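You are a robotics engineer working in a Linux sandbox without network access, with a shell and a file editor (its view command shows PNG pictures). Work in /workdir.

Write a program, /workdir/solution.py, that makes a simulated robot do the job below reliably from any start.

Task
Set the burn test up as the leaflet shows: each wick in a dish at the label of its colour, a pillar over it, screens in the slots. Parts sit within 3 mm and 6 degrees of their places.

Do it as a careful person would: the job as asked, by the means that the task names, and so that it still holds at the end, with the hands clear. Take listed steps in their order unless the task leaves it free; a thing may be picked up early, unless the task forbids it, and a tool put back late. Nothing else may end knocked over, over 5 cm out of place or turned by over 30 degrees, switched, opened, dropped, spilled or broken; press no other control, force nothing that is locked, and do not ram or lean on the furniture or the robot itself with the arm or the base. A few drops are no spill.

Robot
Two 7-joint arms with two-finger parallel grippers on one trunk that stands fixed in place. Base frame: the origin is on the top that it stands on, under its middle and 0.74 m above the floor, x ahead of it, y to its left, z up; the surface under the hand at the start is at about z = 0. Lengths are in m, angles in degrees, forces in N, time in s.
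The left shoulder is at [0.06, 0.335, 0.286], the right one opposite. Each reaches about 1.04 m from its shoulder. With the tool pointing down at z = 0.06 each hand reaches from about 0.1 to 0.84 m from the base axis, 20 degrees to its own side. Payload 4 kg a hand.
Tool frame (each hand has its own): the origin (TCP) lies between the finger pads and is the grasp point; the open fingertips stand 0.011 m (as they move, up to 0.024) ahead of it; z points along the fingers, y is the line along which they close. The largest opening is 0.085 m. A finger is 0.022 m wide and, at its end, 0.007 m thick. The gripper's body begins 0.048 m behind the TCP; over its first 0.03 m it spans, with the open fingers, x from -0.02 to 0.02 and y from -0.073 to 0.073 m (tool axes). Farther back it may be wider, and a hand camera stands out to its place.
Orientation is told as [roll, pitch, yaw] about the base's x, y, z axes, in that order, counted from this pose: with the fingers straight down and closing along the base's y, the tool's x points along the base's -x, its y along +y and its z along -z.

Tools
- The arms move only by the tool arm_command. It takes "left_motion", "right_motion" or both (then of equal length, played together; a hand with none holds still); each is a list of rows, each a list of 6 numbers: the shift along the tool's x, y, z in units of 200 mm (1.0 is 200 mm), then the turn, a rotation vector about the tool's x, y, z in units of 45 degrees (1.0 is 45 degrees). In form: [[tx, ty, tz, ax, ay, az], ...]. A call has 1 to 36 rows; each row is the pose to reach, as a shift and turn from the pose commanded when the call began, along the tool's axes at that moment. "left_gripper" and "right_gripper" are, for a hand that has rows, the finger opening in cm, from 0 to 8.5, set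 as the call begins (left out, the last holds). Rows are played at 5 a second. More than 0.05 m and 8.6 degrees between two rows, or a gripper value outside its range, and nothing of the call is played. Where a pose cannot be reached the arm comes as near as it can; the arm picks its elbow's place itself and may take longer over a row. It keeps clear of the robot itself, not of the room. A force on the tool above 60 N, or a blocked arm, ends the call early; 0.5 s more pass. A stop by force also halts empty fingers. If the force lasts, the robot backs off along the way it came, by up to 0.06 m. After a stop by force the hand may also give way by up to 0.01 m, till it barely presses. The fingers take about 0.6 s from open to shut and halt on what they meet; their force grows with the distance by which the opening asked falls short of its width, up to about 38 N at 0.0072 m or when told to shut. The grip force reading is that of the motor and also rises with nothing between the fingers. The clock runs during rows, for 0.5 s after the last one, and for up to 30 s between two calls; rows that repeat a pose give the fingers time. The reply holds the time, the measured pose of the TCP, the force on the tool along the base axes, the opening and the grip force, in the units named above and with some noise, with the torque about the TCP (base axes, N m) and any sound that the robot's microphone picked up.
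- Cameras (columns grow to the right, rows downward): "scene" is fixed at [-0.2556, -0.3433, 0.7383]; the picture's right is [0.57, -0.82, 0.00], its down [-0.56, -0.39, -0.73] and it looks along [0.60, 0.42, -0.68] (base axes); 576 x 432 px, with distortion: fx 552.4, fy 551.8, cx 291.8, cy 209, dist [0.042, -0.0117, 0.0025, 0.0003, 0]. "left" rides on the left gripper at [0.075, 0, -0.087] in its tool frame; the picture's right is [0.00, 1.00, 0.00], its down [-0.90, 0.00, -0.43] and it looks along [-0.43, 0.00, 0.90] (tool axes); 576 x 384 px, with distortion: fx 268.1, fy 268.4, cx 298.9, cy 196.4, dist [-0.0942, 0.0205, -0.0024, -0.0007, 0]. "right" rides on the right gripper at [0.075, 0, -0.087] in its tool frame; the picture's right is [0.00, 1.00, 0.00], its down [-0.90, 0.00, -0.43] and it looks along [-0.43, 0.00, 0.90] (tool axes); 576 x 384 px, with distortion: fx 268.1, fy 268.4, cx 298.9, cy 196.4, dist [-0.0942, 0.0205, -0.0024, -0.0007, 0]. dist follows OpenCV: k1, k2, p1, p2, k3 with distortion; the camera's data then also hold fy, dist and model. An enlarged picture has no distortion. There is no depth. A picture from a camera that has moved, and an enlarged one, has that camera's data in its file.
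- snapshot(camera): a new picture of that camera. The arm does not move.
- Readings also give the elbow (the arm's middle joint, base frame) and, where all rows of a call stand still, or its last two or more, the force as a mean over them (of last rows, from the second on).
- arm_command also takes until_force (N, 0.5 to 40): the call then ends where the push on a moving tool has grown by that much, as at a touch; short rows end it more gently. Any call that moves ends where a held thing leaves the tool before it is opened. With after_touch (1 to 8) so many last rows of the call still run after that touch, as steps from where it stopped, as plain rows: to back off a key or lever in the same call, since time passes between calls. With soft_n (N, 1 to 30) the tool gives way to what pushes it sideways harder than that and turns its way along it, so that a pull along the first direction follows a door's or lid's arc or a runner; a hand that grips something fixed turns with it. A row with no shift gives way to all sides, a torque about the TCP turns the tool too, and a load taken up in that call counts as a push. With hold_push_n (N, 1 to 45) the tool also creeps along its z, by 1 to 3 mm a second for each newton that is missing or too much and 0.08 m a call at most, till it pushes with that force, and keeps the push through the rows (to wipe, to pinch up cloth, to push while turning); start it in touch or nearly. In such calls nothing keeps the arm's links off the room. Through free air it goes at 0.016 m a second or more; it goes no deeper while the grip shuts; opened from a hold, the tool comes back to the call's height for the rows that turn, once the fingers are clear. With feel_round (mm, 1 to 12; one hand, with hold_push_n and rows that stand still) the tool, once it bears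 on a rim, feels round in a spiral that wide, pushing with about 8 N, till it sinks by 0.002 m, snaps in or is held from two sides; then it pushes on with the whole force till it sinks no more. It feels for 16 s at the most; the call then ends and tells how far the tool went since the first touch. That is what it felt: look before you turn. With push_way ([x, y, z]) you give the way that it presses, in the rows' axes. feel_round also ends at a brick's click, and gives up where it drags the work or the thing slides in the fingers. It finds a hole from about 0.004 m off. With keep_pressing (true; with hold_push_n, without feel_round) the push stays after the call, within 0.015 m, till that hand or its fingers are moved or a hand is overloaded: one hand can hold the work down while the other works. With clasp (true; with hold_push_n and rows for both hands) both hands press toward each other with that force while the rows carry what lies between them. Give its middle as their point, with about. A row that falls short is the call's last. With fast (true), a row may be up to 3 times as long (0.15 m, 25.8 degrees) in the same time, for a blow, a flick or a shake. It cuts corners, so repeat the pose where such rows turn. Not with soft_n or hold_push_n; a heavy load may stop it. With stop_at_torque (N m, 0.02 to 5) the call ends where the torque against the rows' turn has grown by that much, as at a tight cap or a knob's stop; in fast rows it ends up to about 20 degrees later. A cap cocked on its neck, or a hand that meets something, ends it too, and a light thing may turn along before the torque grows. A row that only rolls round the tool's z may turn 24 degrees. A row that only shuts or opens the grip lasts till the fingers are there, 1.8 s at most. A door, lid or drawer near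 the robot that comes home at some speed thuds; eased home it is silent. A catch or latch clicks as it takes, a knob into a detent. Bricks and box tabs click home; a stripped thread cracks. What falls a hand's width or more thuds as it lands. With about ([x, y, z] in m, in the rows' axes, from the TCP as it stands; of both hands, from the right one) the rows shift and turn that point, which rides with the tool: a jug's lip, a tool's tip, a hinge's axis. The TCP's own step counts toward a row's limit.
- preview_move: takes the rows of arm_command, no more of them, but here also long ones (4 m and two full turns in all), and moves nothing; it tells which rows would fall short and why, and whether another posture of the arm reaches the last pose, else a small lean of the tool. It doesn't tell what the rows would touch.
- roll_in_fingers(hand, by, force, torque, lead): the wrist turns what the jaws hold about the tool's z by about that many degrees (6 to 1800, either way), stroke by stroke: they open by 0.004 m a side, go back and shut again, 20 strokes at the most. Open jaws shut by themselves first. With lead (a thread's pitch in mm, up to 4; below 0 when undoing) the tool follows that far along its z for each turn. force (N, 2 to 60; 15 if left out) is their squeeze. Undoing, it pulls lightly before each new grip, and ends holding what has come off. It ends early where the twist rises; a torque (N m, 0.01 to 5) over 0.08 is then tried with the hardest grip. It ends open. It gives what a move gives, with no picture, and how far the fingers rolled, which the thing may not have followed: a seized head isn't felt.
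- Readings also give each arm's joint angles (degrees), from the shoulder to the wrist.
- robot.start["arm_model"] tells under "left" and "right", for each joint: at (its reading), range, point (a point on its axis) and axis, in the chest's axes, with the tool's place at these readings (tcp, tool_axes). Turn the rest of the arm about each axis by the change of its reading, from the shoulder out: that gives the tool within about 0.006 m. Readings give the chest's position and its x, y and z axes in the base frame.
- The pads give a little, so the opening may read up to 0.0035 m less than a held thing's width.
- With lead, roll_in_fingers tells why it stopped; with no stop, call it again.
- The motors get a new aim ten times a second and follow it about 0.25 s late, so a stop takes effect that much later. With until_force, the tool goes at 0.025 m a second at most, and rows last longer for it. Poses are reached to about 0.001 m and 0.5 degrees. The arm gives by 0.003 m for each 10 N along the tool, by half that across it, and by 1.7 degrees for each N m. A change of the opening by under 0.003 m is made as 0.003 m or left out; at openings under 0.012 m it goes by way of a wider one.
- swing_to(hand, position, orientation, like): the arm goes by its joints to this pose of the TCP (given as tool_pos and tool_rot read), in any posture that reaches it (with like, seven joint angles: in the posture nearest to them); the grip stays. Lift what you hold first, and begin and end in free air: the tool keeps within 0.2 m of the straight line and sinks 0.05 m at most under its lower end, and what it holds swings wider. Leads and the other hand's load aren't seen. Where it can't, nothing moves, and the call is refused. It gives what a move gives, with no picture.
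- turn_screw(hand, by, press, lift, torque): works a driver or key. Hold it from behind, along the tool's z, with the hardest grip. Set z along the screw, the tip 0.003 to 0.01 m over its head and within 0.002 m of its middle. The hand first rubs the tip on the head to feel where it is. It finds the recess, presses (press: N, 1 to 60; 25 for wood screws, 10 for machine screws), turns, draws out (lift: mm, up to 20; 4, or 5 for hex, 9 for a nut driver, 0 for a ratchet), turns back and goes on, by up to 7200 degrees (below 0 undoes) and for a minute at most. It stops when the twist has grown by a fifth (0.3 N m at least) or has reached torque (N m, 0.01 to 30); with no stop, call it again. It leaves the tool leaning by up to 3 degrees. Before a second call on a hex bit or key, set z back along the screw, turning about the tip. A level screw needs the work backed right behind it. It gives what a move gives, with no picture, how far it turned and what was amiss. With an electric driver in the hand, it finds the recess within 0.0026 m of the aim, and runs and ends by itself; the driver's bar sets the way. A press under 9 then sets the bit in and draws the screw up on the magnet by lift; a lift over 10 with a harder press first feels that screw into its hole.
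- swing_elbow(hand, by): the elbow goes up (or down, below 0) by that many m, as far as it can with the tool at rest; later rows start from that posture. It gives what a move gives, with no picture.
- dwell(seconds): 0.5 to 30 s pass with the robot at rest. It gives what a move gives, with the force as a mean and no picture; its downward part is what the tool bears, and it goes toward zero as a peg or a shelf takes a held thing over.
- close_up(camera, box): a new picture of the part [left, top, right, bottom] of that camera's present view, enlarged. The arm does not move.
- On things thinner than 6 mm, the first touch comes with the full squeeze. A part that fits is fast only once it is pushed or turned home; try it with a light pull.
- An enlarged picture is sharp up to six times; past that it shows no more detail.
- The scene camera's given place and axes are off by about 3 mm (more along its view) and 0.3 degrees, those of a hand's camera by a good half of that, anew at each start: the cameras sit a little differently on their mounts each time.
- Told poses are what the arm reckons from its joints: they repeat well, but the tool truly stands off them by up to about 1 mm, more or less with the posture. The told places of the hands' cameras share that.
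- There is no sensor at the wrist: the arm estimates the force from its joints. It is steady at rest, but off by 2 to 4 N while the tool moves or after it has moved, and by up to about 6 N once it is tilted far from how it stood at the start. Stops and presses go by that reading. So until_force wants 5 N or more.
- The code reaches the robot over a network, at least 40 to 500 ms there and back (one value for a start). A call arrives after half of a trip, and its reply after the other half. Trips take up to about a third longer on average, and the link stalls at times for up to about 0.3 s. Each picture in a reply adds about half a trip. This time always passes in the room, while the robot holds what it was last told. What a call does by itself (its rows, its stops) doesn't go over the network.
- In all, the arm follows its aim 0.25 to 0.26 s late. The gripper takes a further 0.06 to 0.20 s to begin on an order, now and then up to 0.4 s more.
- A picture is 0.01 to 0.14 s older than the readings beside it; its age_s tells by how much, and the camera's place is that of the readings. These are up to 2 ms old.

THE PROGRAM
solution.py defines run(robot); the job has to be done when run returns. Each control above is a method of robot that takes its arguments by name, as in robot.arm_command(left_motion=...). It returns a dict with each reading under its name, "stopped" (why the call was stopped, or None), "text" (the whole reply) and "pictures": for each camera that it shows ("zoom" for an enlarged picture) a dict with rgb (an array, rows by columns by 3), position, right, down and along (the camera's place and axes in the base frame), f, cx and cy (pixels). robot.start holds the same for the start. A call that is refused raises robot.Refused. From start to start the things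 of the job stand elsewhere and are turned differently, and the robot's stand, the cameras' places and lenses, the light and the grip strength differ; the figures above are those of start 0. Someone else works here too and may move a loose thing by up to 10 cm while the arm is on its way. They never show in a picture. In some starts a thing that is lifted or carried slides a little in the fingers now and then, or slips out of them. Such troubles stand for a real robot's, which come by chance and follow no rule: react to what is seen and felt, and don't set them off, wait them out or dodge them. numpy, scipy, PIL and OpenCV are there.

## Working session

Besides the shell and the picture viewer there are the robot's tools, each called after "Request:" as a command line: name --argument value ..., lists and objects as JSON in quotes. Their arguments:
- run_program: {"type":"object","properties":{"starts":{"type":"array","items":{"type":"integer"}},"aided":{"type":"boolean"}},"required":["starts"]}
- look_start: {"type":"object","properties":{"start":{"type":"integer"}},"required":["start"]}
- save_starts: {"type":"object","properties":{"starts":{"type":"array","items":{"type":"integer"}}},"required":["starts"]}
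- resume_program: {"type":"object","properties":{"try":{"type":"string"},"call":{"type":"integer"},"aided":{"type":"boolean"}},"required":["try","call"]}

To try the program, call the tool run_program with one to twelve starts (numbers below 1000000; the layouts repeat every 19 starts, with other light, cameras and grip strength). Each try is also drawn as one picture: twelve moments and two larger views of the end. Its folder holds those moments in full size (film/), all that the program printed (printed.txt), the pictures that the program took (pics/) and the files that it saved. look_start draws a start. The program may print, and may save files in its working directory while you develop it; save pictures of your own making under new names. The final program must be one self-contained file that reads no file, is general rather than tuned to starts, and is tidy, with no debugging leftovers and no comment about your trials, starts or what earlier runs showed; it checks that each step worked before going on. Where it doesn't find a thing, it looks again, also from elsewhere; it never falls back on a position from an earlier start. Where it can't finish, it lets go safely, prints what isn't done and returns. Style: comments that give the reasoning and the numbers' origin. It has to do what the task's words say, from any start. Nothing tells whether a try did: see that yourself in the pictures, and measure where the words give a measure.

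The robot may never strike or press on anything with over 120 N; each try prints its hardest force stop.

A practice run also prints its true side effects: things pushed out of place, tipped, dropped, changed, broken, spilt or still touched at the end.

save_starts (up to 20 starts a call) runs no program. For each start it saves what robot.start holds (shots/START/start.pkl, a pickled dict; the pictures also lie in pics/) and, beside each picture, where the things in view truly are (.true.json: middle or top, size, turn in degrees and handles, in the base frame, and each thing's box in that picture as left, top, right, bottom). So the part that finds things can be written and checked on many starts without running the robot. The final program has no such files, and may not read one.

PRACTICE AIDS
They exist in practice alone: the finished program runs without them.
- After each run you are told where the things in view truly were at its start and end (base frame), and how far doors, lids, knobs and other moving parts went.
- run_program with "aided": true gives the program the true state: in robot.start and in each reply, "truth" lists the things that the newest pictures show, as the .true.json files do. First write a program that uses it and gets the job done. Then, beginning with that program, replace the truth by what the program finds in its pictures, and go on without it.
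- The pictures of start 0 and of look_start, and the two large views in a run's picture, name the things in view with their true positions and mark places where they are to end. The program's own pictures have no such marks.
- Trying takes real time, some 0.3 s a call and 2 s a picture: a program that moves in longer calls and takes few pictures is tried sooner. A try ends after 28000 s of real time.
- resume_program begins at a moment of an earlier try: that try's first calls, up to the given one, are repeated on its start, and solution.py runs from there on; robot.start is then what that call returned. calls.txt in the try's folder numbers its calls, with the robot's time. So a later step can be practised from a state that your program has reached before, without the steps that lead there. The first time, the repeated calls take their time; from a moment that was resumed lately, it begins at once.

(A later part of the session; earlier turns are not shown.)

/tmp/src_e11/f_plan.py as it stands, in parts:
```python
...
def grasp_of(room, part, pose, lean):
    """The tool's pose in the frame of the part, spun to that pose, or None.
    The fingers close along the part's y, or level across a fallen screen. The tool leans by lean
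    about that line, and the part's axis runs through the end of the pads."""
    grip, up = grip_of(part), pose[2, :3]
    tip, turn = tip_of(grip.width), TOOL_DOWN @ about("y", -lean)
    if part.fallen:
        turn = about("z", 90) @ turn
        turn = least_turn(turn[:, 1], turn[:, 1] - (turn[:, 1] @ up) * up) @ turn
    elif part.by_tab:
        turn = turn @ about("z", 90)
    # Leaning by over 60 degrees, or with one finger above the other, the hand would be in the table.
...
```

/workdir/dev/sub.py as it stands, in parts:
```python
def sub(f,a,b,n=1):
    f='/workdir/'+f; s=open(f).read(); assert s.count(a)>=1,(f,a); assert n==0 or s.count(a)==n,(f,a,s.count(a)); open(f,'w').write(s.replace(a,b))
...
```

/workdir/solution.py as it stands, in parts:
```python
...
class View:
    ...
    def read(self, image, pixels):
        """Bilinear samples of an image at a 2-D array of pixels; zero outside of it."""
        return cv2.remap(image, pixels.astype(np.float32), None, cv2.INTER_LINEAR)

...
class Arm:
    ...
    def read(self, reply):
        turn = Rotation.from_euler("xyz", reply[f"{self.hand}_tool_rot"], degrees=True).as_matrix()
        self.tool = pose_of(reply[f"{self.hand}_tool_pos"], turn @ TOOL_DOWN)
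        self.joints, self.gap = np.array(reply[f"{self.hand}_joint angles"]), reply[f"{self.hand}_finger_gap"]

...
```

```bash
cd /workdir; cat src/d_room.py src/e_arm.py
```

```text
# ---------------------------------------------------------------------------------------------
# What the arms have to keep off
# ---------------------------------------------------------------------------------------------
BOARD_HALF, RACK_HALF, RACK_TOP = np.array([120, 80]) * MM, np.array([47, 11]) * MM, 27 * MM
WOOD = np.array([0.24, 0.19])  # log R/G and log G/B of the boards, against the table
# The leaflet is a wedge whose face leans back by 0.53 of its height. A wall may be right behind it.
LEAFLET_HALF, LEAFLET_TOP, LEAFLET_DEPTH, LEAFLET_LEAN = 0.21, 0.265, 0.19, 0.53
# The survey shows no more of the table than this; its edge lies just behind the robot's post.
BACK_LIMIT, FAR_LIMIT, LEFT_LIMIT, RIGHT_LIMIT = -0.07, 0.6, 0.7, -0.43
LINK_R = 50 * MM


def as_spheres(points, radius):
    """Rows of [x, y, z, radius]."""
    return np.pad(points.reshape(-1, 3), ((0, 0), (0, 1)), constant_values=radius)


def least_gap(points, spheres):
    return (cdist(points, spheres[:, :3]) - spheres[:, 3]).min()


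def chain(points, radius, pitch):
    """Spheres along the lines that join the points."""
    runs = [np.linspace(a, b, int(gap_between(a, b) / pitch) + 2) for a, b in itertools.pairwise(np.array(points))]
    return as_spheres(np.vstack(runs), radius)


# The robot's middle post (foot, bracket, pole), as the hand cameras show it.
POST = np.vstack([chain([(0, 0, 0), (0, 0, 0.04)], 0.055, 0.02),
                  chain([(-0.1, 0, 0.097), (0.06, 0, 0.097)], 0.035, 0.02),
                  chain([(0, 0, 0.11), (-0.155, 0, 0.75)], 0.025, 0.025)])


def hull(kind):
    """Points all over a part, closer to one another than a finger is wide."""
    half, top = HALF[kind], HEIGHT[kind]
    if kind == "screen":
        return np.vstack([line((-half, 0, z), (half, 0, z), 16) for z in np.linspace(0, top, 8)])[:, :3]
    if kind == "wick":
        return np.vstack([ring(half, 0, 12)[:, :3], np.linspace(0, top, 15)[:, None] * UP])
    return np.vstack([ring(half, z, 24) for z in np.linspace(0, top, 4)])[:, :3]


HULLS = {kind: hull(kind) for kind in HALF}


def spheres_of(part):
    return as_spheres(place(part.pose, HULLS[part.kind]), STEM_R)


def footprint(pose, half):
    """The cells of the plan under a rectangle."""
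    cells = place(inverse(pose), cell_point(*np.indices(PLAN_SHAPE), 0))
    return np.all(np.abs(cells[..., :2]) < half, axis=-1)


def grown(mask, distance):
    """A mask widened by a distance; a negative one narrows it."""
    if distance < 0:
        return ~grown(~mask, -distance)
    return cv2.distanceTransform((~mask).astype(np.uint8), cv2.DIST_L2, 5) * CELL <= distance


class Room:
    """The heights of boards, slab and cloths over the table, the leaflet and the walls."""

    def __init__(self, views, slab, columns):
        self.robot = np.vstack([POST, *columns])
        colours = [balanced(view) for view in views]
        plan = plan_of(views, colours, 0)
        # The leaflet's foot is a long straight step from grey to white; its frame has y toward the robot.
        white = np.clip(plan.mean(axis=2) / 0.25, 0, 1)
        step = np.clip(np.roll(white, -3, axis=0) - np.roll(white, 3, axis=0), 0, 0.6) / 0.6
        feet = bars(step, 0, np.array([LEAFLET_HALF, CELL]), 1, range(60, 121))
        self.leaflet = feet[0] if feet else pose_of((FAR_LIMIT, 0, 0), about("z", 90))
        wood = gap_between(-np.diff(plan_of(views, colours, BOARD_TOP), axis=2), WOOD) < 0.13
        self.boards = np.zeros(PLAN_SHAPE, bool)
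        for board in bars(wood, 0, BOARD_HALF, 2, range(0, 180, 3), 0.14):
            self.boards |= footprint(board, BOARD_HALF + CELL)
        # Cloth is what else is coloured and, unlike any part, over 70 mm wide; its corners go with it.
        coloured = (np.ptp(plan, axis=2) > 0.2) & ~self.boards & ~footprint(slab, SLAB_HALF + 10 * MM)
        for distance in np.array([-5, 5 + 14, -13]) * MM:  # drops the stems of wicks, then closes gaps
            coloured = grown(coloured, distance)
        self.cloth = ndimage.binary_fill_holes(coloured & grown(grown(coloured, -35 * MM), 90 * MM))
        self.racks = np.zeros(PLAN_SHAPE, bool)
        self.furnish(slab, [])

    def furnish(self, slab, loose):
        """Updates the heights with the slab's place and with what the loose parts tell."""
        for part in loose:
            if part.kind == "pillar":
                self.cloth &= ~footprint(pose_of(part.middle), 45 * MM)
            if part.kind == "screen" and tilt_of(part.pose) < 6:
                self.racks |= footprint(part.pose, RACK_HALF)
        # One picture tells no heights of cloth: it is taken for a heap up to 0.13 m high.
        heap = np.minimum(ndimage.distance_transform_edt(self.cloth) * CELL * 1.2, 0.13)
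        self.heights = np.max([heap, self.boards * BOARD_TOP, self.racks * RACK_TOP,
                               footprint(slab, SLAB_HALF + CELL) * SLAB_TOP], axis=0)

    def clearance(self, points):
        """How far points are from all of that; below zero they are inside."""
        along, ahead, height = np.moveaxis(place(inverse(self.leaflet), points), -1, 0)
        return np.min([height - self.heights[cell_of(points)], ahead + LEAFLET_DEPTH, points[..., 1] - RIGHT_LIMIT,
                       np.max([(ahead + LEAFLET_LEAN * height) / np.hypot(1, LEAFLET_LEAN),
                               np.abs(along) - LEAFLET_HALF, height - LEAFLET_TOP], axis=0)], axis=0)

    def vacant(self, points):
        """Whether a part can be at these points: not on the leaflet, which has pictures of parts, nor
        in the robot's stand, nor beyond the survey."""
        along, ahead, _ = np.moveaxis(place(inverse(self.leaflet), points), -1, 0)
        off_robot = np.all([gap_between(points, sphere[:3]) > sphere[3] - 5 * MM for sphere in self.robot], axis=0)
        surveyed = (points[..., 0] > BACK_LIMIT) & (points[..., 1] < LEFT_LIMIT)
        return ((ahead > 0) | (np.abs(along) > LEAFLET_HALF + 20 * MM)) & off_robot & surveyed

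    def bare(self):
        """The cells without print or folds of cloth, whose lines look like stems."""
        return self.vacant(cell_point(*np.indices(PLAN_SHAPE), 0)) & ~grown(self.cloth, -8 * MM)

    def rested(self, part):
        """The part set square on the ground, if it is as near to that as the survey's error."""
        pose = part.pose
        if tilt_of(pose) < 3 and part.kind != "screen":
            pose = posed(part.kind, part.middle, UP).pose
        if part.fallen and abs(pose[2, 1]) > np.cos(np.radians(6)):
            turn = least_turn(pose[:3, 1] * np.sign(pose[2, 1]), UP)
            pose = twisted(pose, np.append(np.zeros(3), Rotation.from_matrix(turn).as_rotvec()), part.middle)
        points = place(pose, HULLS[part.kind])
        under = self.heights[cell_of(points)]
        # The points of a stem or a screen lie in its middle; a lying wick rests on its tab as well.
        gap = points[:, 2].min() - under.min() - SCREEN_HALF_THICK * part.fallen
        gap -= STEM_R / 2 * (part.kind == "wick" and tilt_of(pose) > 3)
        # Over uneven ground it may be propped up, but it can't be under the lowest of it.
        near = -4 * MM < gap < (4 * MM if np.ptp(under) == 0 else 0)
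        return Part(part.kind, shifted(pose, -gap * UP) if near else pose, part.colour)


# ---------------------------------------------------------------------------------------------
# An arm: a model of its joints, and the calls that move it
# ---------------------------------------------------------------------------------------------
# Joint angles within which rows are followed without the elbow swinging out: well inside the
# stated ranges, and 12 degrees or more from the straight wrist.
JOINT_LOW, JOINT_HIGH = np.array([-165, -115, -120, 22, -140, 10, -142]), np.array([165, 115, 120, 143, 140, 110, 142])
SWIVELS = (0, 15, -15, 30, -30, 45, -45, 60, -60)
PARKS = {"left": (0.33, 0.52, 0.36), "right": (0.36, -0.30, 0.36)}  # where one hand waits while the other works
OPEN = 85 * MM
WIDE_BOX = [110, 0, 488, 252]  # all of a hand camera's view that lies ahead of the fingers


class Trouble(Exception):
    """A step did not work. The job looks at the table again and goes on from what it finds."""


def split(start, goals, step, turn):
    """Poses from start through the goals, at most that step and turn apart."""
    poses = []
    for a, b in itertools.pairwise([start, *goals]):
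        twist = np.append(b[:3, 3] - a[:3, 3], Rotation.from_matrix(b[:3, :3] @ a[:3, :3].T).as_rotvec())
        count = int(max(np.linalg.norm(twist[:3]) / step, turn_between(a, b) / turn)) + 1
        poses += [twisted(a, twist * (i + 1) / count, a[:3, 3]) for i in range(count)]
    return poses


def upright_tool(position, heading=0):
    """The fingers straight down, and the camera on the side of that heading."""
    return pose_of(position, about("z", heading + 180) @ TOOL_DOWN)


class Arm:
    def __init__(self, robot, hand):
        self.robot, self.hand = robot, hand
        start, model = robot.start, robot.start["arm_model"][hand]
        chest = pose_of(start["chest position"], np.transpose(start["chest axes"]))
        self.model_at, self.model_points = np.array(model["at"]), place(chest, np.array(model["point"]))
        self.model_axes = unit(np.array(model["axis"]) @ chest[:3, :3].T)
        self.model_tool = chest @ pose_of(model["tcp"], with_axes(model["tool_axes"]))
        self.read(start)
        self.aim, self.park = self.tool, upright_tool(PARKS[hand])
        self.lens = start["pictures"][hand]
        self.eye, self.mount = inverse(self.tool) @ camera_of(self.lens), np.eye(4)
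        self.failed_grips = []  # the lean and the part's spot of each move that has gone wrong

    def read(self, reply):
        turn = Rotation.from_euler("xyz", reply[f"{self.hand}_tool_rot"], degrees=True).as_matrix()
        self.tool = pose_of(reply[f"{self.hand}_tool_pos"], turn @ TOOL_DOWN)
        self.joints, self.gap = np.array(reply[f"{self.hand}_joint angles"]), reply[f"{self.hand}_finger_gap"]

    # The model
    def forward(self, joints):
        """The tool's pose, and a point and the direction of each joint's axis."""
        moved, points, axes = np.eye(4), [], []
        for point, axis, angle in zip(self.model_points, self.model_axes, np.radians(joints - self.model_at)):
            points.append(place(moved, point))
            axes.append(moved[:3, :3] @ axis)
            turn = cv2.Rodrigues(axis * angle)[0]
            moved = moved @ pose_of(point - turn @ point, turn)
        return moved @ self.model_tool, np.array(points), np.array(axes)

    def toward(self, joints, pose):
        """The joints after a short way to a pose. Like the robot, it moves them least."""
        for _ in range(2):
            tool, points, axes = self.forward(joints)
            slopes = np.hstack([np.cross(axes, tool[:3, 3] - points), axes])
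            miss = np.append(pose[:3, 3] - tool[:3, 3], cv2.Rodrigues(pose[:3, :3] @ tool[:3, :3].T)[0])
            joints = joints + np.degrees(slopes @ np.linalg.solve(slopes.T @ slopes + 1e-6 * np.eye(6), miss))
        return joints

    def posture(self, pose):
        """The joints for a pose, or None. The elbow stands over the line from shoulder to wrist,
        or is swung about it by as little as brings all joints into their ranges."""
        shoulder, elbow, wrist = self.model_points[[1, 3, 5]]
        upper, fore = gap_between(shoulder, elbow), gap_between(elbow, wrist)
        reach = pose[:3, 3] - gap_between(wrist, self.model_tool[:3, 3]) * pose[:3, 2] - shoulder
        bend = np.arccos(np.clip((reach @ reach - upper ** 2 - fore ** 2) / (2 * upper * fore), -1, 1))
        at_shoulder = np.arctan2(fore * np.sin(bend), upper + fore * np.cos(bend))
        pitch = np.arctan2(np.hypot(*reach[:2]), reach[2]) - at_shoulder
        swung = Rotation.from_rotvec(np.outer(SWIVELS, unit(reach)), degrees=True)
        upper_arm = swung * Rotation.from_euler("ZY", [np.arctan2(reach[1], reach[0]), pitch])
        hand = (upper_arm * Rotation.from_euler("y", bend)).inv() * Rotation.from_matrix(pose[:3, :3] * [-1, -1, 1])
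        # Of the two ways to turn the shoulder, take the one with the upper arm less rolled.
        first = upper_arm.as_euler("ZYZ", degrees=True)
        first = np.where(np.abs(first[:, 2:]) > 90, first * [1, -1, 1] + [180, 0, 180], first)
        angles = np.column_stack([first, np.full(len(first), np.degrees(bend)), hand.as_euler("ZYZ", degrees=True)])
        # The two arms are mirror images, so their rolling joints count opposite ways.
        side = -self.model_axes[0, 2]
        for joints in (angles * [-side, 1, side, 1, side, 1, side] + 180) % 360 - 180:
            if self.allows(joints, 5):
                return self.toward(joints, pose)
        return None

    @staticmethod
    def allows(joints, margin=0):
        return np.all((joints > JOINT_LOW + margin) & (joints < JOINT_HIGH - margin))

    def links(self, joints):
        """Spheres over the upper arm, the forearm and the wrist."""
        return chain(self.forward(joints)[1][[1, 3, 5, 6]], LINK_R, 0.04)

    def column(self):
        return chain([self.model_points[0] * [1, 1, 0], self.model_points[1]], LINK_R + 5 * MM, 0.03)

    def spheres(self, tool):
        """What the other arm has to keep off while this one's tool is at that pose."""
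        joints = self.joints if tool is self.tool else self.posture(tool)
        hand = as_spheres(place(tool, box_points(hand_boxes(OPEN, OPEN))), 10 * MM)
        return np.vstack([self.column(), self.links(joints), hand])

    @property
    def parked(self):
        return gap_between(self.tool[:3, 3], self.park[:3, 3]) < 0.01

    # The robot
    def follow(self, goals, step=0.035, turn=7.0, **options):
        """Moves the tool through poses in straight lines. Returns why it was stopped, or None."""
        poses, stopped = split(self.aim, goals, step, turn), None
        while poses and not stopped:
            batch, poses = poses[:36], poses[36:]
            rows = [np.append(way[:3, 3] / 0.2, Rotation.from_matrix(way[:3, :3]).as_rotvec(degrees=True) / 45).tolist()
                    for way in inverse(self.aim) @ batch]
            reply = self.robot.arm_command(**{f"{self.hand}_motion": rows}, **options)
            self.read(reply)
            # Rows count from the pose last commanded, unless the arm did not get there.
            stopped, self.aim = reply["stopped"], batch[-1]
            # A touch of 14 N, the hardest that is asked for, bends the arm by about half of this.
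            off = gap_between(self.tool[:3, 3], self.aim[:3, 3]) > 8 * MM or turn_between(self.tool, self.aim) > 4
            if off and not stopped:
                stopped = "it fell short"
            if stopped:
                self.aim = self.tool
        return stopped

    def move(self, goals, **options):
        stopped = self.follow(goals, **options)
        if stopped:
            raise Trouble(f"the {self.hand} arm was stopped: {stopped}")

    def grip(self, opening):
        """Sets the fingers. They need up to 0.4 s to begin and 0.6 s to move; rows last 0.2 s."""
        self.follow([self.aim] * 4, **{f"{self.hand}_gripper": 100 * opening})

    def swing(self, pose, like):
        turn = Rotation.from_matrix(pose[:3, :3] @ TOOL_DOWN).as_euler("xyz", degrees=True)
        reply = self.robot.swing_to(hand=self.hand, position=pose[:3, 3].tolist(), orientation=turn.tolist(),
                                    like=like.tolist())
        self.read(reply)
        self.aim = self.tool if reply["stopped"] else pose
        if reply["stopped"]:
            raise Trouble(f"the {self.hand} arm was stopped: {reply['stopped']}")

    def look(self, points=None):
        """An enlarged picture that holds these points, or the wide one."""
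        box = WIDE_BOX
        if points is not None:
            local = place(inverse(self.tool @ self.eye), points)
            pixels = self.lens["f"] * local[:, :2] / np.maximum(local[:, 2:], 0.02) + [self.lens["cx"], self.lens["cy"]]
            size = np.array(self.lens["rgb"].shape[1::-1])
            # Enlarging by over six adds nothing.
            half = size / 2 * np.clip(np.max((np.ptp(pixels, axis=0) + 16) / size), 1 / 6, 0.8)
            middle = np.clip((pixels.min(axis=0) + pixels.max(axis=0)) / 2, half, size - half)
            box = np.rint([*(middle - half), *(middle + half)]).astype(int).tolist()
        picture = self.robot.close_up(camera=self.hand, box=box)["pictures"]["zoom"]
        return View(picture, self.hand, camera_of(picture) @ inverse(self.eye), self.gap, self.mount)
```

```bash
cd /workdir; python3 - <<'E'
exec(open('/workdir/dev/sub.py').read())
sub('src/f_plan.py','''    The fingers close along the part's y, or level across a fallen screen. The tool leans by lean
    about that line, and the part's axis runs through the end of the pads."""''','''    But for a tab, the fingers close along the part's y, or level across a fallen screen. The tool
    leans by lean about that line, and the part's axis runs through the end of the pads."""''')
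E
dev/mk.sh final; cp solution.py /tmp/final_e11.py; rm -rf /tmp/src_e11; cp -r src /tmp/src_e11
awk 'length>120' solution.py | wc -l; grep -n -i -E "truth|open\(|pickle|dbg|log\.txt|start [0-9]|run [0-9]" solution.py; python3 -m pyflakes solution.py 2>&1 | head; wc -l solution.py; ls runs | sed 's/.*start//' | sort -n | uniq | tail -8
```

```text
0
python3.13: No module named pyflakes
1971 solution.py
183
184
185
186
187
188
189
194
```

Request:
run_program --starts '[209,210,211,212,213,214,215,216,217,218]'

```text
start 209: the program ran to its end; ended at 868 s after 375 calls; force stops 0; side effects: none; picture: runs/044_start209/film.png
truly, at the start (base frame, m): burn test slab middle [0.328, 0.17, 0.012], turned 177.0 degrees; drip dish middle [0.231, 0.321, 0.018], turned 84.0 degrees; red test wick middle [0.258, 0.494, 0.034], turned -123.0 degrees; test pillar middle [0.167, -0.122, 0.026], turned 101.0 degrees; drip dish middle [0.358, 0.323, 0.019], turned -77.0 degrees; green test wick middle [0.283, 0.426, 0.043], turned 118.0 degrees; test pillar middle [0.179, -0.195, 0.019], turned 84.0 degrees; drip dish middle [0.458, 0.315, 0.019], turned 89.0 degrees; blue test wick middle [0.378, 0.495, 0.008], turned 17.0 degrees; test pillar middle [0.318, -0.145, 0.035], turned -90.0 degrees; draught screen middle [0.384, -0.145, 0.057], turned -90.0 degrees; draught screen middle [0.449, -0.145, 0.057], turned -90.0 degrees; burn test leaflet middle [0.62, 0.099, 0.133], turned -92.0 degrees; green t-shirt middle [0.344, -0.393, 0.036], its own corners (two of the hem, then the upper outer ends) [[0.264, -0.39, 0.003], [0.339, -0.371, 0.002], [0.362, -0.493, 0.001], [0.284, -0.322, 0.003]], the middle of its top edge [0.437, -0.447,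 0.002], 18% lying open; screen board middle [0.35, -0.145, 0.014], turned -90.0 degrees; dish board middle [0.349, 0.362, 0.005], turned -77.0 degrees
truly, at the end (base frame, m): burn test slab middle [0.328, 0.17, 0.012], turned 177.0 degrees; drip dish middle [0.227, 0.167, 0.025], turned 157.0 degrees; red test wick middle [0.428, 0.157, 0.053], turned -177.0 degrees; test pillar middle [0.429, 0.157, 0.048], turned 158.0 degrees; drip dish middle [0.328, 0.162, 0.025], turned -80.0 degrees; green test wick middle [0.328, 0.162, 0.053], turned 54.0 degrees; test pillar middle [0.228, 0.167, 0.048], turned -11.0 degrees; drip dish middle [0.428, 0.157, 0.025], turned 71.0 degrees; blue test wick middle [0.228, 0.166, 0.053], turned -55.0 degrees; test pillar middle [0.329, 0.161, 0.048], turned -93.0 degrees; draught screen middle [0.375, 0.164, 0.056], turned -93.0 degrees; draught screen middle [0.275, 0.169, 0.056], turned -93.0 degrees; green t-shirt middle [0.344, -0.393, 0.036], its own corners (two of the hem, then the upper outer ends) [[0.264, -0.39, 0.003], [0.339, -0.371, 0.002], [0.362, -0.493, 0.001], [0.284, -0.322, 0.003]], the middle of its top edge [0.437, -0.447, 0.002], 18% lying open; dish board middle [0.349, 0.362, 0.005], turned -77.0 degrees; burn test leaflet middle [0.62, 0.099, 0.133], turned -92.0 degrees; screen board middle [0.349, -0.145, 0.014], turned -90.0 degrees
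The burn test is set up.

start 210: the program ran to its end; ended at 754 s after 381 calls; force stops 0; side effects: none; picture: runs/044_start210/film.png
truly, at the start (base frame, m): burn test slab middle [0.327, 0.213, 0.012], turned -4.0 degrees; drip dish middle [0.213, 0.436, 0.018], turned -26.0 degrees; red test wick middle [0.242, 0.553, 0.043], turned 35.0 degrees; test pillar middle [0.106, -0.014, 0.026], turned 132.0 degrees; drip dish middle [0.352, 0.46, 0.019], turned -166.0 degrees; green test wick middle [0.289, 0.51, 0.043], turned -72.0 degrees; test pillar middle [0.182, -0.108, 0.019], turned -92.0 degrees; drip dish middle [0.42, 0.408, 0.019], turned -99.0 degrees; blue test wick middle [0.508, 0.455, 0.005], turned -71.0 degrees; test pillar middle [0.317, -0.045, 0.035], turned -91.0 degrees; draught screen middle [0.382, -0.046, 0.057], turned -91.0 degrees; draught screen middle [0.447, -0.047, 0.057], turned -91.0 degrees; screen board middle [0.349, -0.046, 0.014], turned -91.0 degrees; dish board middle [0.342, 0.461, 0.005], turned -99.0 degrees; burn test leaflet middle [0.617, 0.109, 0.133], turned -91.0 degrees; green t-shirt middle [0.344, -0.293, 0.036], its own corners (two of the hem, then the upper outer ends) [[0.264, -0.29, 0.003], [0.339, -0.271, 0.002], [0.362, -0.393, 0.001], [0.284, -0.222, 0.003]], the middle of its top edge [0.437, -0.347, 0.002], 18% lying open
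truly, at the end (base frame, m): burn test slab middle [0.327, 0.214, 0.012], turned -4.0 degrees; drip dish middle [0.228, 0.228, 0.025], turned -18.0 degrees; test pillar middle [0.329, 0.221, 0.048], turned 128.0 degrees; drip dish middle [0.328, 0.221, 0.025], turned 145.0 degrees; green test wick middle [0.328, 0.221, 0.053], turned -135.0 degrees; test pillar middle [0.228, 0.227, 0.048], turned 165.0 degrees; drip dish middle [0.427, 0.215, 0.025], turned -133.0 degrees; blue test wick middle [0.429, 0.215, 0.053], turned -46.0 degrees; test pillar middle [0.429, 0.214, 0.048], turned -79.0 degrees; draught screen middle [0.277, 0.221, 0.057], turned -94.0 degrees; draught screen middle [0.378, 0.214, 0.057], turned -94.0 degrees; green t-shirt middle [0.344, -0.293, 0.036], its own corners (two of the hem, then the upper outer ends) [[0.264, -0.29, 0.003], [0.339, -0.271, 0.002], [0.362, -0.393, 0.001], [0.284, -0.222, 0.003]], the middle of its top edge [0.437, -0.347, 0.002], 18% lying open; burn test leaflet middle [0.617, 0.109, 0.133], turned -91.0 degrees; dish board middle [0.342, 0.461, 0.005], turned -99.0 degrees; screen board middle [0.348, -0.046, 0.014], turned -91.0 degrees
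The burn test is set up.

start 211: the program ran to its end; ended at 1830 s after 812 calls; force stops 0; side effects: none; picture: runs/044_start211/film.png
truly, at the start (base frame, m): burn test slab middle [0.235, 0.026, 0.012], turned -10.0 degrees; drip dish middle [0.254, 0.324, 0.019], turned 130.0 degrees; red test wick middle [0.243, 0.442, 0.005], turned 31.0 degrees; test pillar middle [0.137, -0.151, 0.026], turned 150.0 degrees; drip dish middle [0.316, 0.235, 0.019], turned -93.0 degrees; green test wick middle [0.361, 0.406, 0.034], turned -165.0 degrees; test pillar middle [0.256, -0.242, 0.035], turned -90.0 degrees; drip dish middle [0.464, 0.253, 0.019], turned 97.0 degrees; blue test wick middle [0.456, 0.385, 0.043], turned 102.0 degrees; test pillar middle [0.314, -0.197, 0.035], turned -90.0 degrees; draught screen middle [0.38, -0.197, 0.057], turned -90.0 degrees; draught screen middle [0.445, -0.197, 0.057], turned -90.0 degrees; burn test leaflet middle [0.627, 0.051, 0.133], turned -90.0 degrees; green t-shirt middle [0.344, -0.443, 0.036], its own corners (two of the hem, then the upper outer ends) [[0.264, -0.44, 0.003], [0.34, -0.421, 0.002], [0.362, -0.543, 0.001], [0.285, -0.372, 0.003]], the middle of its top edge [0.438, -0.496, 0.002], 18% lying open; screen board middle [0.346, -0.197, 0.014], turned -90.0 degrees
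truly, at the end (base frame, m): burn test slab middle [0.235, 0.026, 0.012], turned -10.0 degrees; drip dish middle [0.254, 0.324, 0.019], turned 130.0 degrees; red test wick middle [0.243, 0.442, 0.005], turned 31.0 degrees; test pillar middle [0.137, -0.151, 0.026], turned 150.0 degrees; drip dish middle [0.335, 0.017, 0.025], turned -162.0 degrees; green test wick middle [0.361, 0.406, 0.034], turned -165.0 degrees; test pillar middle [0.256, -0.242, 0.035], turned -90.0 degrees; drip dish middle [0.236, 0.034, 0.025], turned 175.0 degrees; blue test wick middle [0.456, 0.385, 0.043], turned 102.0 degrees; test pillar middle [0.314, -0.197, 0.035], turned -90.0 degrees; draught screen middle [0.38, -0.197, 0.057], turned -90.0 degrees; draught screen middle [0.445, -0.197, 0.057], turned -90.0 degrees; green t-shirt middle [0.344, -0.443, 0.036], its own corners (two of the hem, then the upper outer ends) [[0.264, -0.44, 0.003], [0.34, -0.421, 0.002], [0.362, -0.543, 0.001], [0.285, -0.372, 0.003]], the middle of its top edge [0.438, -0.496, 0.002], 18% lying open; screen board middle [0.346, -0.197, 0.014], turned -90.0 degrees; burn test leaflet middle [0.627, 0.051, 0.133], turned -90.0 degrees; dish board middle [0.344, 0.315, 0.005], turned -88.0 degrees
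Trouble: the left arm was stopped: stopped in row 5 (left hand): the held thing left the tool; the commanded pose is now the measured one
Trouble: the right arm was stopped: stopped in row 6 (right hand): the held thing left the tool; the commanded pose is now the measured one
Trouble: the right arm was stopped: stopped in row 4 (right hand): the held thing left the tool; the commanded pose is now the measured one
Trouble: there is no free way to move a dish
Trouble: there is no free way to move a dish
Trouble: there is no free way to move a dish
Trouble: the dish is not where it was
Trouble: there is no free way to move a dish
Trouble: there is no free way to move a dish
Trouble: the dish is not where it was
Trouble: the dish is not where it was
Trouble: there is no free way to move a dish
Trouble: the dish is not where it was
Trouble: there is no free way to move a dish
Not done: dish, red wick, green wick, blue wick, pillar, pillar, pillar, screen, screen

start 212: the program ran to its end; ended at 1107 s after 562 calls; force stops 0; side effects: none; picture: runs/044_start212/film.png
truly, at the start (base frame, m): burn test slab middle [0.331, 0.073, 0.012], turned -20.0 degrees; drip dish middle [0.22, 0.278, 0.016], turned -114.0 degrees; red test wick middle [0.218, 0.427, 0.034], turned -144.0 degrees; test pillar middle [0.251, -0.095, 0.035], turned -94.0 degrees; drip dish middle [0.363, 0.34, 0.019], turned 72.0 degrees; green test wick middle [0.308, 0.406, 0.043], turned 41.0 degrees; test pillar middle [0.273, -0.216, 0.035], turned -171.0 degrees; drip dish middle [0.483, 0.337, 0.016], turned -121.0 degrees; blue test wick middle [0.516, 0.408, 0.005], turned 118.0 degrees; test pillar middle [0.305, -0.144, 0.035], turned -94.0 degrees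; draught screen middle [0.371, -0.149, 0.057], turned -94.0 degrees; draught screen middle [0.436, -0.153, 0.057], turned -94.0 degrees; burn test leaflet middle [0.629, 0.002, 0.133], turned -90.0 degrees; green t-shirt middle [0.344, -0.393, 0.036], its own corners (two of the hem, then the upper outer ends) [[0.264, -0.39, 0.003], [0.339, -0.371, 0.002], [0.362, -0.493, 0.001], [0.284, -0.322, 0.003]], the middle of its top edge [0.437, -0.447, 0.002], 18% lying open; screen board middle [0.337, -0.146, 0.014], turned -94.0 degrees; dish board middle [0.351, 0.369, 0.005], turned -91.0 degrees
truly, at the end (base frame, m): burn test slab middle [0.331, 0.073, 0.012], turned -20.0 degrees; drip dish middle [0.334, 0.08, 0.025], turned -115.0 degrees; test pillar middle [0.335, 0.079, 0.048], turned -69.0 degrees; drip dish middle [0.239, 0.115, 0.025], turned 127.0 degrees; green test wick middle [0.335, 0.079, 0.053], turned -9.0 degrees; test pillar middle [0.239, 0.115, 0.048], turned -128.0 degrees; drip dish middle [0.428, 0.046, 0.025], turned 145.0 degrees; blue test wick middle [0.428, 0.046, 0.053], turned 15.0 degrees; test pillar middle [0.429, 0.046, 0.048], turned -99.0 degrees; draught screen middle [0.377, 0.061, 0.056], turned -110.0 degrees; draught screen middle [0.286, 0.094, 0.057], turned -110.0 degrees; green t-shirt middle [0.344, -0.393, 0.036], its own corners (two of the hem, then the upper outer ends) [[0.264, -0.39, 0.003], [0.339, -0.371, 0.002], [0.362, -0.493, 0.001], [0.284, -0.322, 0.003]], the middle of its top edge [0.437, -0.447, 0.002], 18% lying open; burn test leaflet middle [0.629, 0.002, 0.133], turned -90.0 degrees; screen board middle [0.336, -0.146, 0.014], turned -94.0 degrees; dish board middle [0.351, 0.369, 0.005],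 turned -91.0 degrees
Trouble: the left arm was stopped: stopped in row 14 (left hand): the held thing left the tool; the commanded pose is now the measured one
Trouble: the fingers missed the blue wick
Trouble: the left arm was stopped: stopped in row 10 (left hand): the held thing left the tool; the commanded pose is now the measured one
The burn test is set up.

start 213: the program ran to its end; ended at 881 s after 461 calls; force stops 0; side effects: none; picture: runs/044_start213/film.png
truly, at the start (base frame, m): burn test slab middle [0.247, 0.166, 0.012], turned -161.0 degrees; drip dish middle [0.125, 0.419, 0.017], turned -170.0 degrees; red test wick middle [0.134, 0.505, 0.034], turned 155.0 degrees; test pillar middle [0.071, -0.081, 0.026], turned 30.0 degrees; drip dish middle [0.213, 0.368, 0.019], turned 121.0 degrees; green test wick middle [0.196, 0.491, 0.043], turned -176.0 degrees; test pillar middle [0.16, -0.14, 0.035], turned -90.0 degrees; drip dish middle [0.359, 0.32, 0.017], turned -136.0 degrees; blue test wick middle [0.364, 0.542, 0.005], turned 28.0 degrees; test pillar middle [0.218, -0.095, 0.035], turned -90.0 degrees; draught screen middle [0.284, -0.095, 0.057], turned -90.0 degrees; draught screen middle [0.349, -0.095, 0.057], turned -90.0 degrees; burn test leaflet middle [0.522, 0.17, 0.133], turned -89.0 degrees; screen board middle [0.25, -0.095, 0.014], turned -90.0 degrees; dish board middle [0.253, 0.412, 0.005], turned -91.0 degrees; green t-shirt middle [0.244, -0.343, 0.036], its own corners (two of the hem, then the upper outer ends) [[0.164, -0.34, 0.003], [0.24, -0.321, 0.002], [0.262, -0.443, 0.001], [0.185, -0.272, 0.003]], the middle of its top edge [0.338, -0.396, 0.002], 18% lying open
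truly, at the end (base frame, m): burn test slab middle [0.247, 0.166, 0.012], turned -161.0 degrees; drip dish middle [0.25, 0.159, 0.025], turned 37.0 degrees; test pillar middle [0.157, 0.126, 0.048], turned 49.0 degrees; drip dish middle [0.345, 0.191, 0.025], turned 155.0 degrees; green test wick middle [0.252, 0.158, 0.053], turned 102.0 degrees; test pillar middle [0.252, 0.158, 0.048], turned -58.0 degrees; drip dish middle [0.155, 0.127, 0.025], turned -157.0 degrees; blue test wick middle [0.157, 0.126, 0.053], turned 9.0 degrees; test pillar middle [0.347, 0.191, 0.048], turned -86.0 degrees; draught screen middle [0.294, 0.178, 0.056], turned -71.0 degrees; draught screen middle [0.199, 0.146, 0.056], turned -71.0 degrees; green t-shirt middle [0.244, -0.343, 0.036], its own corners (two of the hem, then the upper outer ends) [[0.164, -0.34, 0.003], [0.24, -0.321, 0.002], [0.262, -0.443, 0.001], [0.185, -0.272, 0.003]], the middle of its top edge [0.338, -0.396, 0.002], 18% lying open; burn test leaflet middle [0.522, 0.17, 0.133], turned -89.0 degrees; dish board middle [0.253, 0.412, 0.005], turned -91.0 degrees; screen board middle [0.25, -0.095, 0.014], turned -90.0 degrees
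Trouble: the left arm was stopped: stopped in row 4 (left hand): the held thing left the tool; the commanded pose is now the measured one
Trouble: the pillar is not where it was
The burn test is set up.

start 214: the program ran to its end; ended at 720 s after 351 calls; force stops 0; side effects: none; picture: runs/044_start214/film.png
truly, at the start (base frame, m): burn test slab middle [0.309, 0.172, 0.012], turned -170.0 degrees; drip dish middle [0.224, 0.339, 0.019], turned 157.0 degrees; red test wick middle [0.237, 0.417, 0.043], turned -118.0 degrees; test pillar middle [0.24, -0.127, 0.035], turned -89.0 degrees; drip dish middle [0.367, 0.302, 0.019], turned 74.0 degrees; green test wick middle [0.4, 0.41, 0.043], turned -35.0 degrees; test pillar middle [0.275, -0.229, 0.035], turned -56.0 degrees; drip dish middle [0.449, 0.301, 0.019], turned -177.0 degrees; blue test wick middle [0.463, 0.386, 0.043], turned 16.0 degrees; test pillar middle [0.299, -0.17, 0.035], turned -89.0 degrees; draught screen middle [0.364, -0.169, 0.057], turned -89.0 degrees; draught screen middle [0.429, -0.167, 0.057], turned -89.0 degrees; burn test leaflet middle [0.631, 0.065, 0.133], turned -90.0 degrees; green t-shirt middle [0.344, -0.393, 0.036], its own corners (two of the hem, then the upper outer ends) [[0.264, -0.39, 0.003], [0.339, -0.371, 0.002], [0.362, -0.493, 0.001], [0.284, -0.322, 0.003]], the middle of its top edge [0.437, -0.447, 0.002], 18% lying open; screen board middle [0.331, -0.17, 0.014], turned -89.0 degrees; dish board middle [0.343, 0.364, 0.005], turned -95.0 degrees
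truly, at the end (base frame, m): burn test slab middle [0.309, 0.172, 0.012], turned -170.0 degrees; drip dish middle [0.211, 0.148, 0.025], turned -164.0 degrees; test pillar middle [0.408, 0.181, 0.048], turned -34.0 degrees; drip dish middle [0.31, 0.165, 0.025], turned 85.0 degrees; green test wick middle [0.31, 0.164, 0.053], turned -86.0 degrees; test pillar middle [0.212, 0.148, 0.048], turned -17.0 degrees; drip dish middle [0.409, 0.181, 0.025], turned 162.0 degrees; blue test wick middle [0.211, 0.148, 0.053], turned -49.0 degrees; test pillar middle [0.31, 0.164, 0.048], turned 26.0 degrees; draught screen middle [0.361, 0.177, 0.056], turned -80.0 degrees; draught screen middle [0.262, 0.161, 0.056], turned -80.0 degrees; green t-shirt middle [0.344, -0.393, 0.036], its own corners (two of the hem, then the upper outer ends) [[0.264, -0.39, 0.003], [0.339, -0.371, 0.002], [0.362, -0.493, 0.001], [0.284, -0.322, 0.003]], the middle of its top edge [0.437, -0.447, 0.002], 18% lying open; dish board middle [0.343, 0.364, 0.005], turned -95.0 degrees; screen board middle [0.329, -0.17, 0.014], turned -89.0 degrees; burn test leaflet middle [0.631, 0.065, 0.133], turned -90.0 degrees
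The burn test is set up.

start 215: the program ran to its end; ended at 748 s after 396 calls; force stops 0; side effects: none; picture: runs/044_start215/film.png
truly, at the start (base frame, m): burn test slab middle [0.333, 0.209, 0.012], turned -23.0 degrees; drip dish middle [0.25, 0.412, 0.019], turned -81.0 degrees; red test wick middle [0.256, 0.587, 0.006], turned -174.0 degrees; test pillar middle [0.241, -0.016, 0.035], turned -98.0 degrees; drip dish middle [0.327, 0.447, 0.019], turned 92.0 degrees; green test wick middle [0.363, 0.538, 0.043], turned -141.0 degrees; test pillar middle [0.267, -0.127, 0.035], turned -51.0 degrees; drip dish middle [0.468, 0.429, 0.016], turned -79.0 degrees; blue test wick middle [0.432, 0.545, 0.043], turned 125.0 degrees; test pillar middle [0.292, -0.068, 0.035], turned -98.0 degrees; draught screen middle [0.358, -0.076, 0.057], turned -98.0 degrees; draught screen middle [0.422, -0.085, 0.057], turned -98.0 degrees; screen board middle [0.324, -0.072, 0.014], turned -98.0 degrees; green t-shirt middle [0.344, -0.293, 0.036], its own corners (two of the hem, then the upper outer ends) [[0.264, -0.29, 0.003], [0.339, -0.271, 0.002], [0.362, -0.393, 0.001], [0.284, -0.222, 0.003]], the middle of its top edge [0.437, -0.347, 0.002], 18% lying open; burn test leaflet middle [0.622, 0.206, 0.133], turned -87.0 degrees; dish board middle [0.328, 0.464, 0.005], turned -81.0 degrees
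truly, at the end (base frame, m): burn test slab middle [0.333, 0.209, 0.012], turned -23.0 degrees; drip dish middle [0.244, 0.254, 0.025], turned -44.0 degrees; test pillar middle [0.43, 0.176, 0.048], turned -57.0 degrees; drip dish middle [0.337, 0.216, 0.025], turned 37.0 degrees; green test wick middle [0.336, 0.215, 0.053], turned 178.0 degrees; test pillar middle [0.244, 0.255, 0.048], turned -30.0 degrees; drip dish middle [0.429, 0.177, 0.025], turned -54.0 degrees; blue test wick middle [0.43, 0.176, 0.053], turned 91.0 degrees; test pillar middle [0.336, 0.216, 0.048], turned -45.0 degrees; draught screen middle [0.29, 0.231, 0.057], turned -113.0 degrees; draught screen middle [0.383, 0.192, 0.056], turned -113.0 degrees; green t-shirt middle [0.344, -0.293, 0.036], its own corners (two of the hem, then the upper outer ends) [[0.264, -0.29, 0.003], [0.339, -0.271, 0.002], [0.362, -0.393, 0.001], [0.284, -0.222, 0.003]], the middle of its top edge [0.437, -0.347, 0.002], 18% lying open; burn test leaflet middle [0.622, 0.206, 0.133], turned -87.0 degrees; dish board middle [0.328, 0.464, 0.005], turned -81.0 degrees; screen board middle [0.322, -0.072, 0.014], turned -97.0 degrees
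Trouble: the left arm was stopped: stopped in row 5 (left hand): the held thing left the tool; the commanded pose is now the measured one
The burn test is set up.

start 216: the program ran to its end; ended at 653 s after 350 calls; force stops 0; side effects: none; picture: runs/044_start216/film.png
truly, at the start (base frame, m): burn test slab middle [0.347, 0.213, 0.012], turned 18.0 degrees; drip dish middle [0.265, 0.425, 0.019], turned -90.0 degrees; red test wick middle [0.269, 0.485, 0.043], turned -139.0 degrees; test pillar middle [0.148, -0.015, 0.026], turned 126.0 degrees; drip dish middle [0.351, 0.435, 0.019], turned 22.0 degrees; green test wick middle [0.317, 0.543, 0.043], turned 145.0 degrees; test pillar middle [0.26, -0.09, 0.035], turned -90.0 degrees; drip dish middle [0.445, 0.404, 0.019], turned 25.0 degrees; blue test wick middle [0.467, 0.52, 0.043], turned 124.0 degrees; test pillar middle [0.318, -0.045, 0.035], turned -90.0 degrees; draught screen middle [0.384, -0.045, 0.057], turned -90.0 degrees; draught screen middle [0.449, -0.045, 0.057], turned -90.0 degrees; burn test leaflet middle [0.63, 0.25, 0.133], turned -89.0 degrees; screen board middle [0.35, -0.045, 0.014], turned -90.0 degrees; dish board middle [0.35, 0.465, 0.005], turned -90.0 degrees; green t-shirt middle [0.344, -0.293, 0.036], its own corners (two of the hem, then the upper outer ends) [[0.264, -0.29, 0.003], [0.339, -0.271, 0.002], [0.362, -0.393, 0.001], [0.284, -0.222, 0.003]], the middle of its top edge [0.437, -0.347, 0.002], 18% lying open
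truly, at the end (base frame, m): burn test slab middle [0.347, 0.213, 0.012], turned 18.0 degrees; drip dish middle [0.25, 0.19, 0.025], turned -42.0 degrees; test pillar middle [0.249, 0.19, 0.048], turned 159.0 degrees; drip dish middle [0.345, 0.22, 0.025], turned -20.0 degrees; green test wick middle [0.345, 0.22, 0.053], turned 75.0 degrees; test pillar middle [0.441, 0.251, 0.048], turned -43.0 degrees; drip dish middle [0.44, 0.251, 0.025], turned -2.0 degrees; blue test wick middle [0.44, 0.251, 0.053], turned 86.0 degrees; test pillar middle [0.345, 0.221, 0.048], turned -57.0 degrees; draught screen middle [0.297, 0.201, 0.057], turned -72.0 degrees; draught screen middle [0.395, 0.233, 0.056], turned -72.0 degrees; green t-shirt middle [0.344, -0.293, 0.036], its own corners (two of the hem, then the upper outer ends) [[0.264, -0.29, 0.003], [0.339, -0.271, 0.002], [0.362, -0.393, 0.001], [0.284, -0.222, 0.003]], the middle of its top edge [0.437, -0.347, 0.002], 18% lying open; burn test leaflet middle [0.63, 0.25, 0.133], turned -89.0 degrees; dish board middle [0.35, 0.465, 0.005], turned -90.0 degrees; screen board middle [0.349, -0.045, 0.014], turned -90.0 degrees
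The burn test is set up.

start 217: the program ran to its end; ended at 695 s after 351 calls; force stops 0; side effects: none; picture: runs/044_start217/film.png
truly, at the start (base frame, m): burn test slab middle [0.254, 0.167, 0.012], turned 179.0 degrees; drip dish middle [0.235, 0.31, 0.018], turned 43.0 degrees; red test wick middle [0.303, 0.379, 0.043], turned -99.0 degrees; test pillar middle [0.148, -0.098, 0.026], turned 26.0 degrees; drip dish middle [0.364, 0.349, 0.019], turned -89.0 degrees; green test wick middle [0.345, 0.413, 0.043], turned -59.0 degrees; test pillar middle [0.257, -0.19, 0.035], turned -90.0 degrees; drip dish middle [0.462, 0.27, 0.017], turned 84.0 degrees; blue test wick middle [0.459, 0.399, 0.043], turned -127.0 degrees; test pillar middle [0.316, -0.145, 0.035], turned -90.0 degrees; draught screen middle [0.381, -0.146, 0.057], turned -90.0 degrees; draught screen middle [0.446, -0.146, 0.057], turned -90.0 degrees; burn test leaflet middle [0.613, 0.082, 0.133], turned -90.0 degrees; screen board middle [0.348, -0.145, 0.014], turned -90.0 degrees; dish board middle [0.364, 0.364, 0.005], turned -94.0 degrees; green t-shirt middle [0.344, -0.393, 0.036], its own corners (two of the hem, then the upper outer ends) [[0.264, -0.39, 0.003], [0.339, -0.371, 0.002], [0.362, -0.493, 0.001], [0.284, -0.322, 0.003]], the middle of its top edge [0.437, -0.447, 0.002], 18% lying open
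truly, at the end (base frame, m): burn test slab middle [0.254, 0.167, 0.012], turned 179.0 degrees; drip dish middle [0.254, 0.159, 0.025], turned 133.0 degrees; red test wick middle [0.355, 0.157, 0.053], turned -145.0 degrees; test pillar middle [0.355, 0.157, 0.048], turned 70.0 degrees; drip dish middle [0.154, 0.161, 0.025], turned -60.0 degrees; green test wick middle [0.254, 0.159, 0.053], turned -117.0 degrees; test pillar middle [0.154, 0.161, 0.048], turned -47.0 degrees; drip dish middle [0.354, 0.157, 0.025], turned 163.0 degrees; blue test wick middle [0.155, 0.161, 0.053], turned 155.0 degrees; test pillar middle [0.254, 0.159, 0.048], turned -47.0 degrees; draught screen middle [0.206, 0.164, 0.056], turned -91.0 degrees; draught screen middle [0.304, 0.163, 0.057], turned -91.0 degrees; green t-shirt middle [0.344, -0.393, 0.036], its own corners (two of the hem, then the upper outer ends) [[0.264, -0.39, 0.003], [0.339, -0.371, 0.002], [0.362, -0.493, 0.001], [0.284, -0.322, 0.003]], the middle of its top edge [0.437, -0.447, 0.002], 18% lying open; screen board middle [0.347, -0.145, 0.014], turned -90.0 degrees; dish board middle [0.364, 0.364, 0.005], turned -94.0 degrees; burn test leaflet middle [0.613, 0.082, 0.133], turned -90.0 degrees
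The burn test is set up.

start 218: the program ran to its end; ended at 724 s after 363 calls; force stops 0; side effects: none; picture: runs/044_start218/film.png
truly, at the start (base frame, m): burn test slab middle [0.246, 0.188, 0.012], turned -179.0 degrees; drip dish middle [0.255, 0.357, 0.019], turned -69.0 degrees; red test wick middle [0.269, 0.487, 0.043], turned -31.0 degrees; test pillar middle [0.218, -0.118, 0.035], turned -119.0 degrees; drip dish middle [0.383, 0.346, 0.019], turned -79.0 degrees; green test wick middle [0.41, 0.463, 0.043], turned 105.0 degrees; test pillar middle [0.247, -0.186, 0.035], turned -83.0 degrees; drip dish middle [0.479, 0.377, 0.019], turned 36.0 degrees; blue test wick middle [0.445, 0.483, 0.043], turned 82.0 degrees; test pillar middle [0.299, -0.134, 0.035], turned -83.0 degrees; draught screen middle [0.364, -0.126, 0.057], turned -83.0 degrees; draught screen middle [0.428, -0.117, 0.057], turned -83.0 degrees; burn test leaflet middle [0.63, 0.16, 0.133], turned -90.0 degrees; screen board middle [0.331, -0.13, 0.014], turned -83.0 degrees; green t-shirt middle [0.344, -0.343, 0.036], its own corners (two of the hem, then the upper outer ends) [[0.264, -0.34, 0.003], [0.34, -0.321, 0.002], [0.362, -0.443, 0.001], [0.285, -0.272, 0.003]], the middle of its top edge [0.438, -0.396, 0.002], 18% lying open; dish board middle [0.369, 0.424, 0.005], turned -91.0 degrees
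truly, at the end (base frame, m): burn test slab middle [0.246, 0.188, 0.012], turned -179.0 degrees; drip dish middle [0.247, 0.18, 0.025], turned -68.0 degrees; red test wick middle [0.347, 0.182, 0.053], turned -95.0 degrees; test pillar middle [0.347, 0.182, 0.048], turned -73.0 degrees; drip dish middle [0.346, 0.182, 0.025], turned -109.0 degrees; green test wick middle [0.247, 0.18, 0.053], turned 47.0 degrees; test pillar middle [0.147, 0.177, 0.048], turned -36.0 degrees; drip dish middle [0.147, 0.177, 0.025], turned -67.0 degrees; blue test wick middle [0.147, 0.177, 0.053], turned 8.0 degrees; test pillar middle [0.247, 0.18, 0.048], turned -36.0 degrees; draught screen middle [0.294, 0.185, 0.056], turned -89.0 degrees; draught screen middle [0.194, 0.182, 0.056], turned -89.0 degrees; green t-shirt middle [0.344, -0.343, 0.036], its own corners (two of the hem, then the upper outer ends) [[0.264, -0.34, 0.003], [0.34, -0.321, 0.002], [0.362, -0.443, 0.001], [0.285, -0.272, 0.003]], the middle of its top edge [0.438, -0.396, 0.002], 18% lying open; screen board middle [0.329, -0.13, 0.014], turned -83.0 degrees; dish board middle [0.369, 0.424, 0.005], turned -91.0 degrees; burn test leaflet middle [0.63, 0.16, 0.133], turned -90.0 degrees
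The burn test is set up.
```

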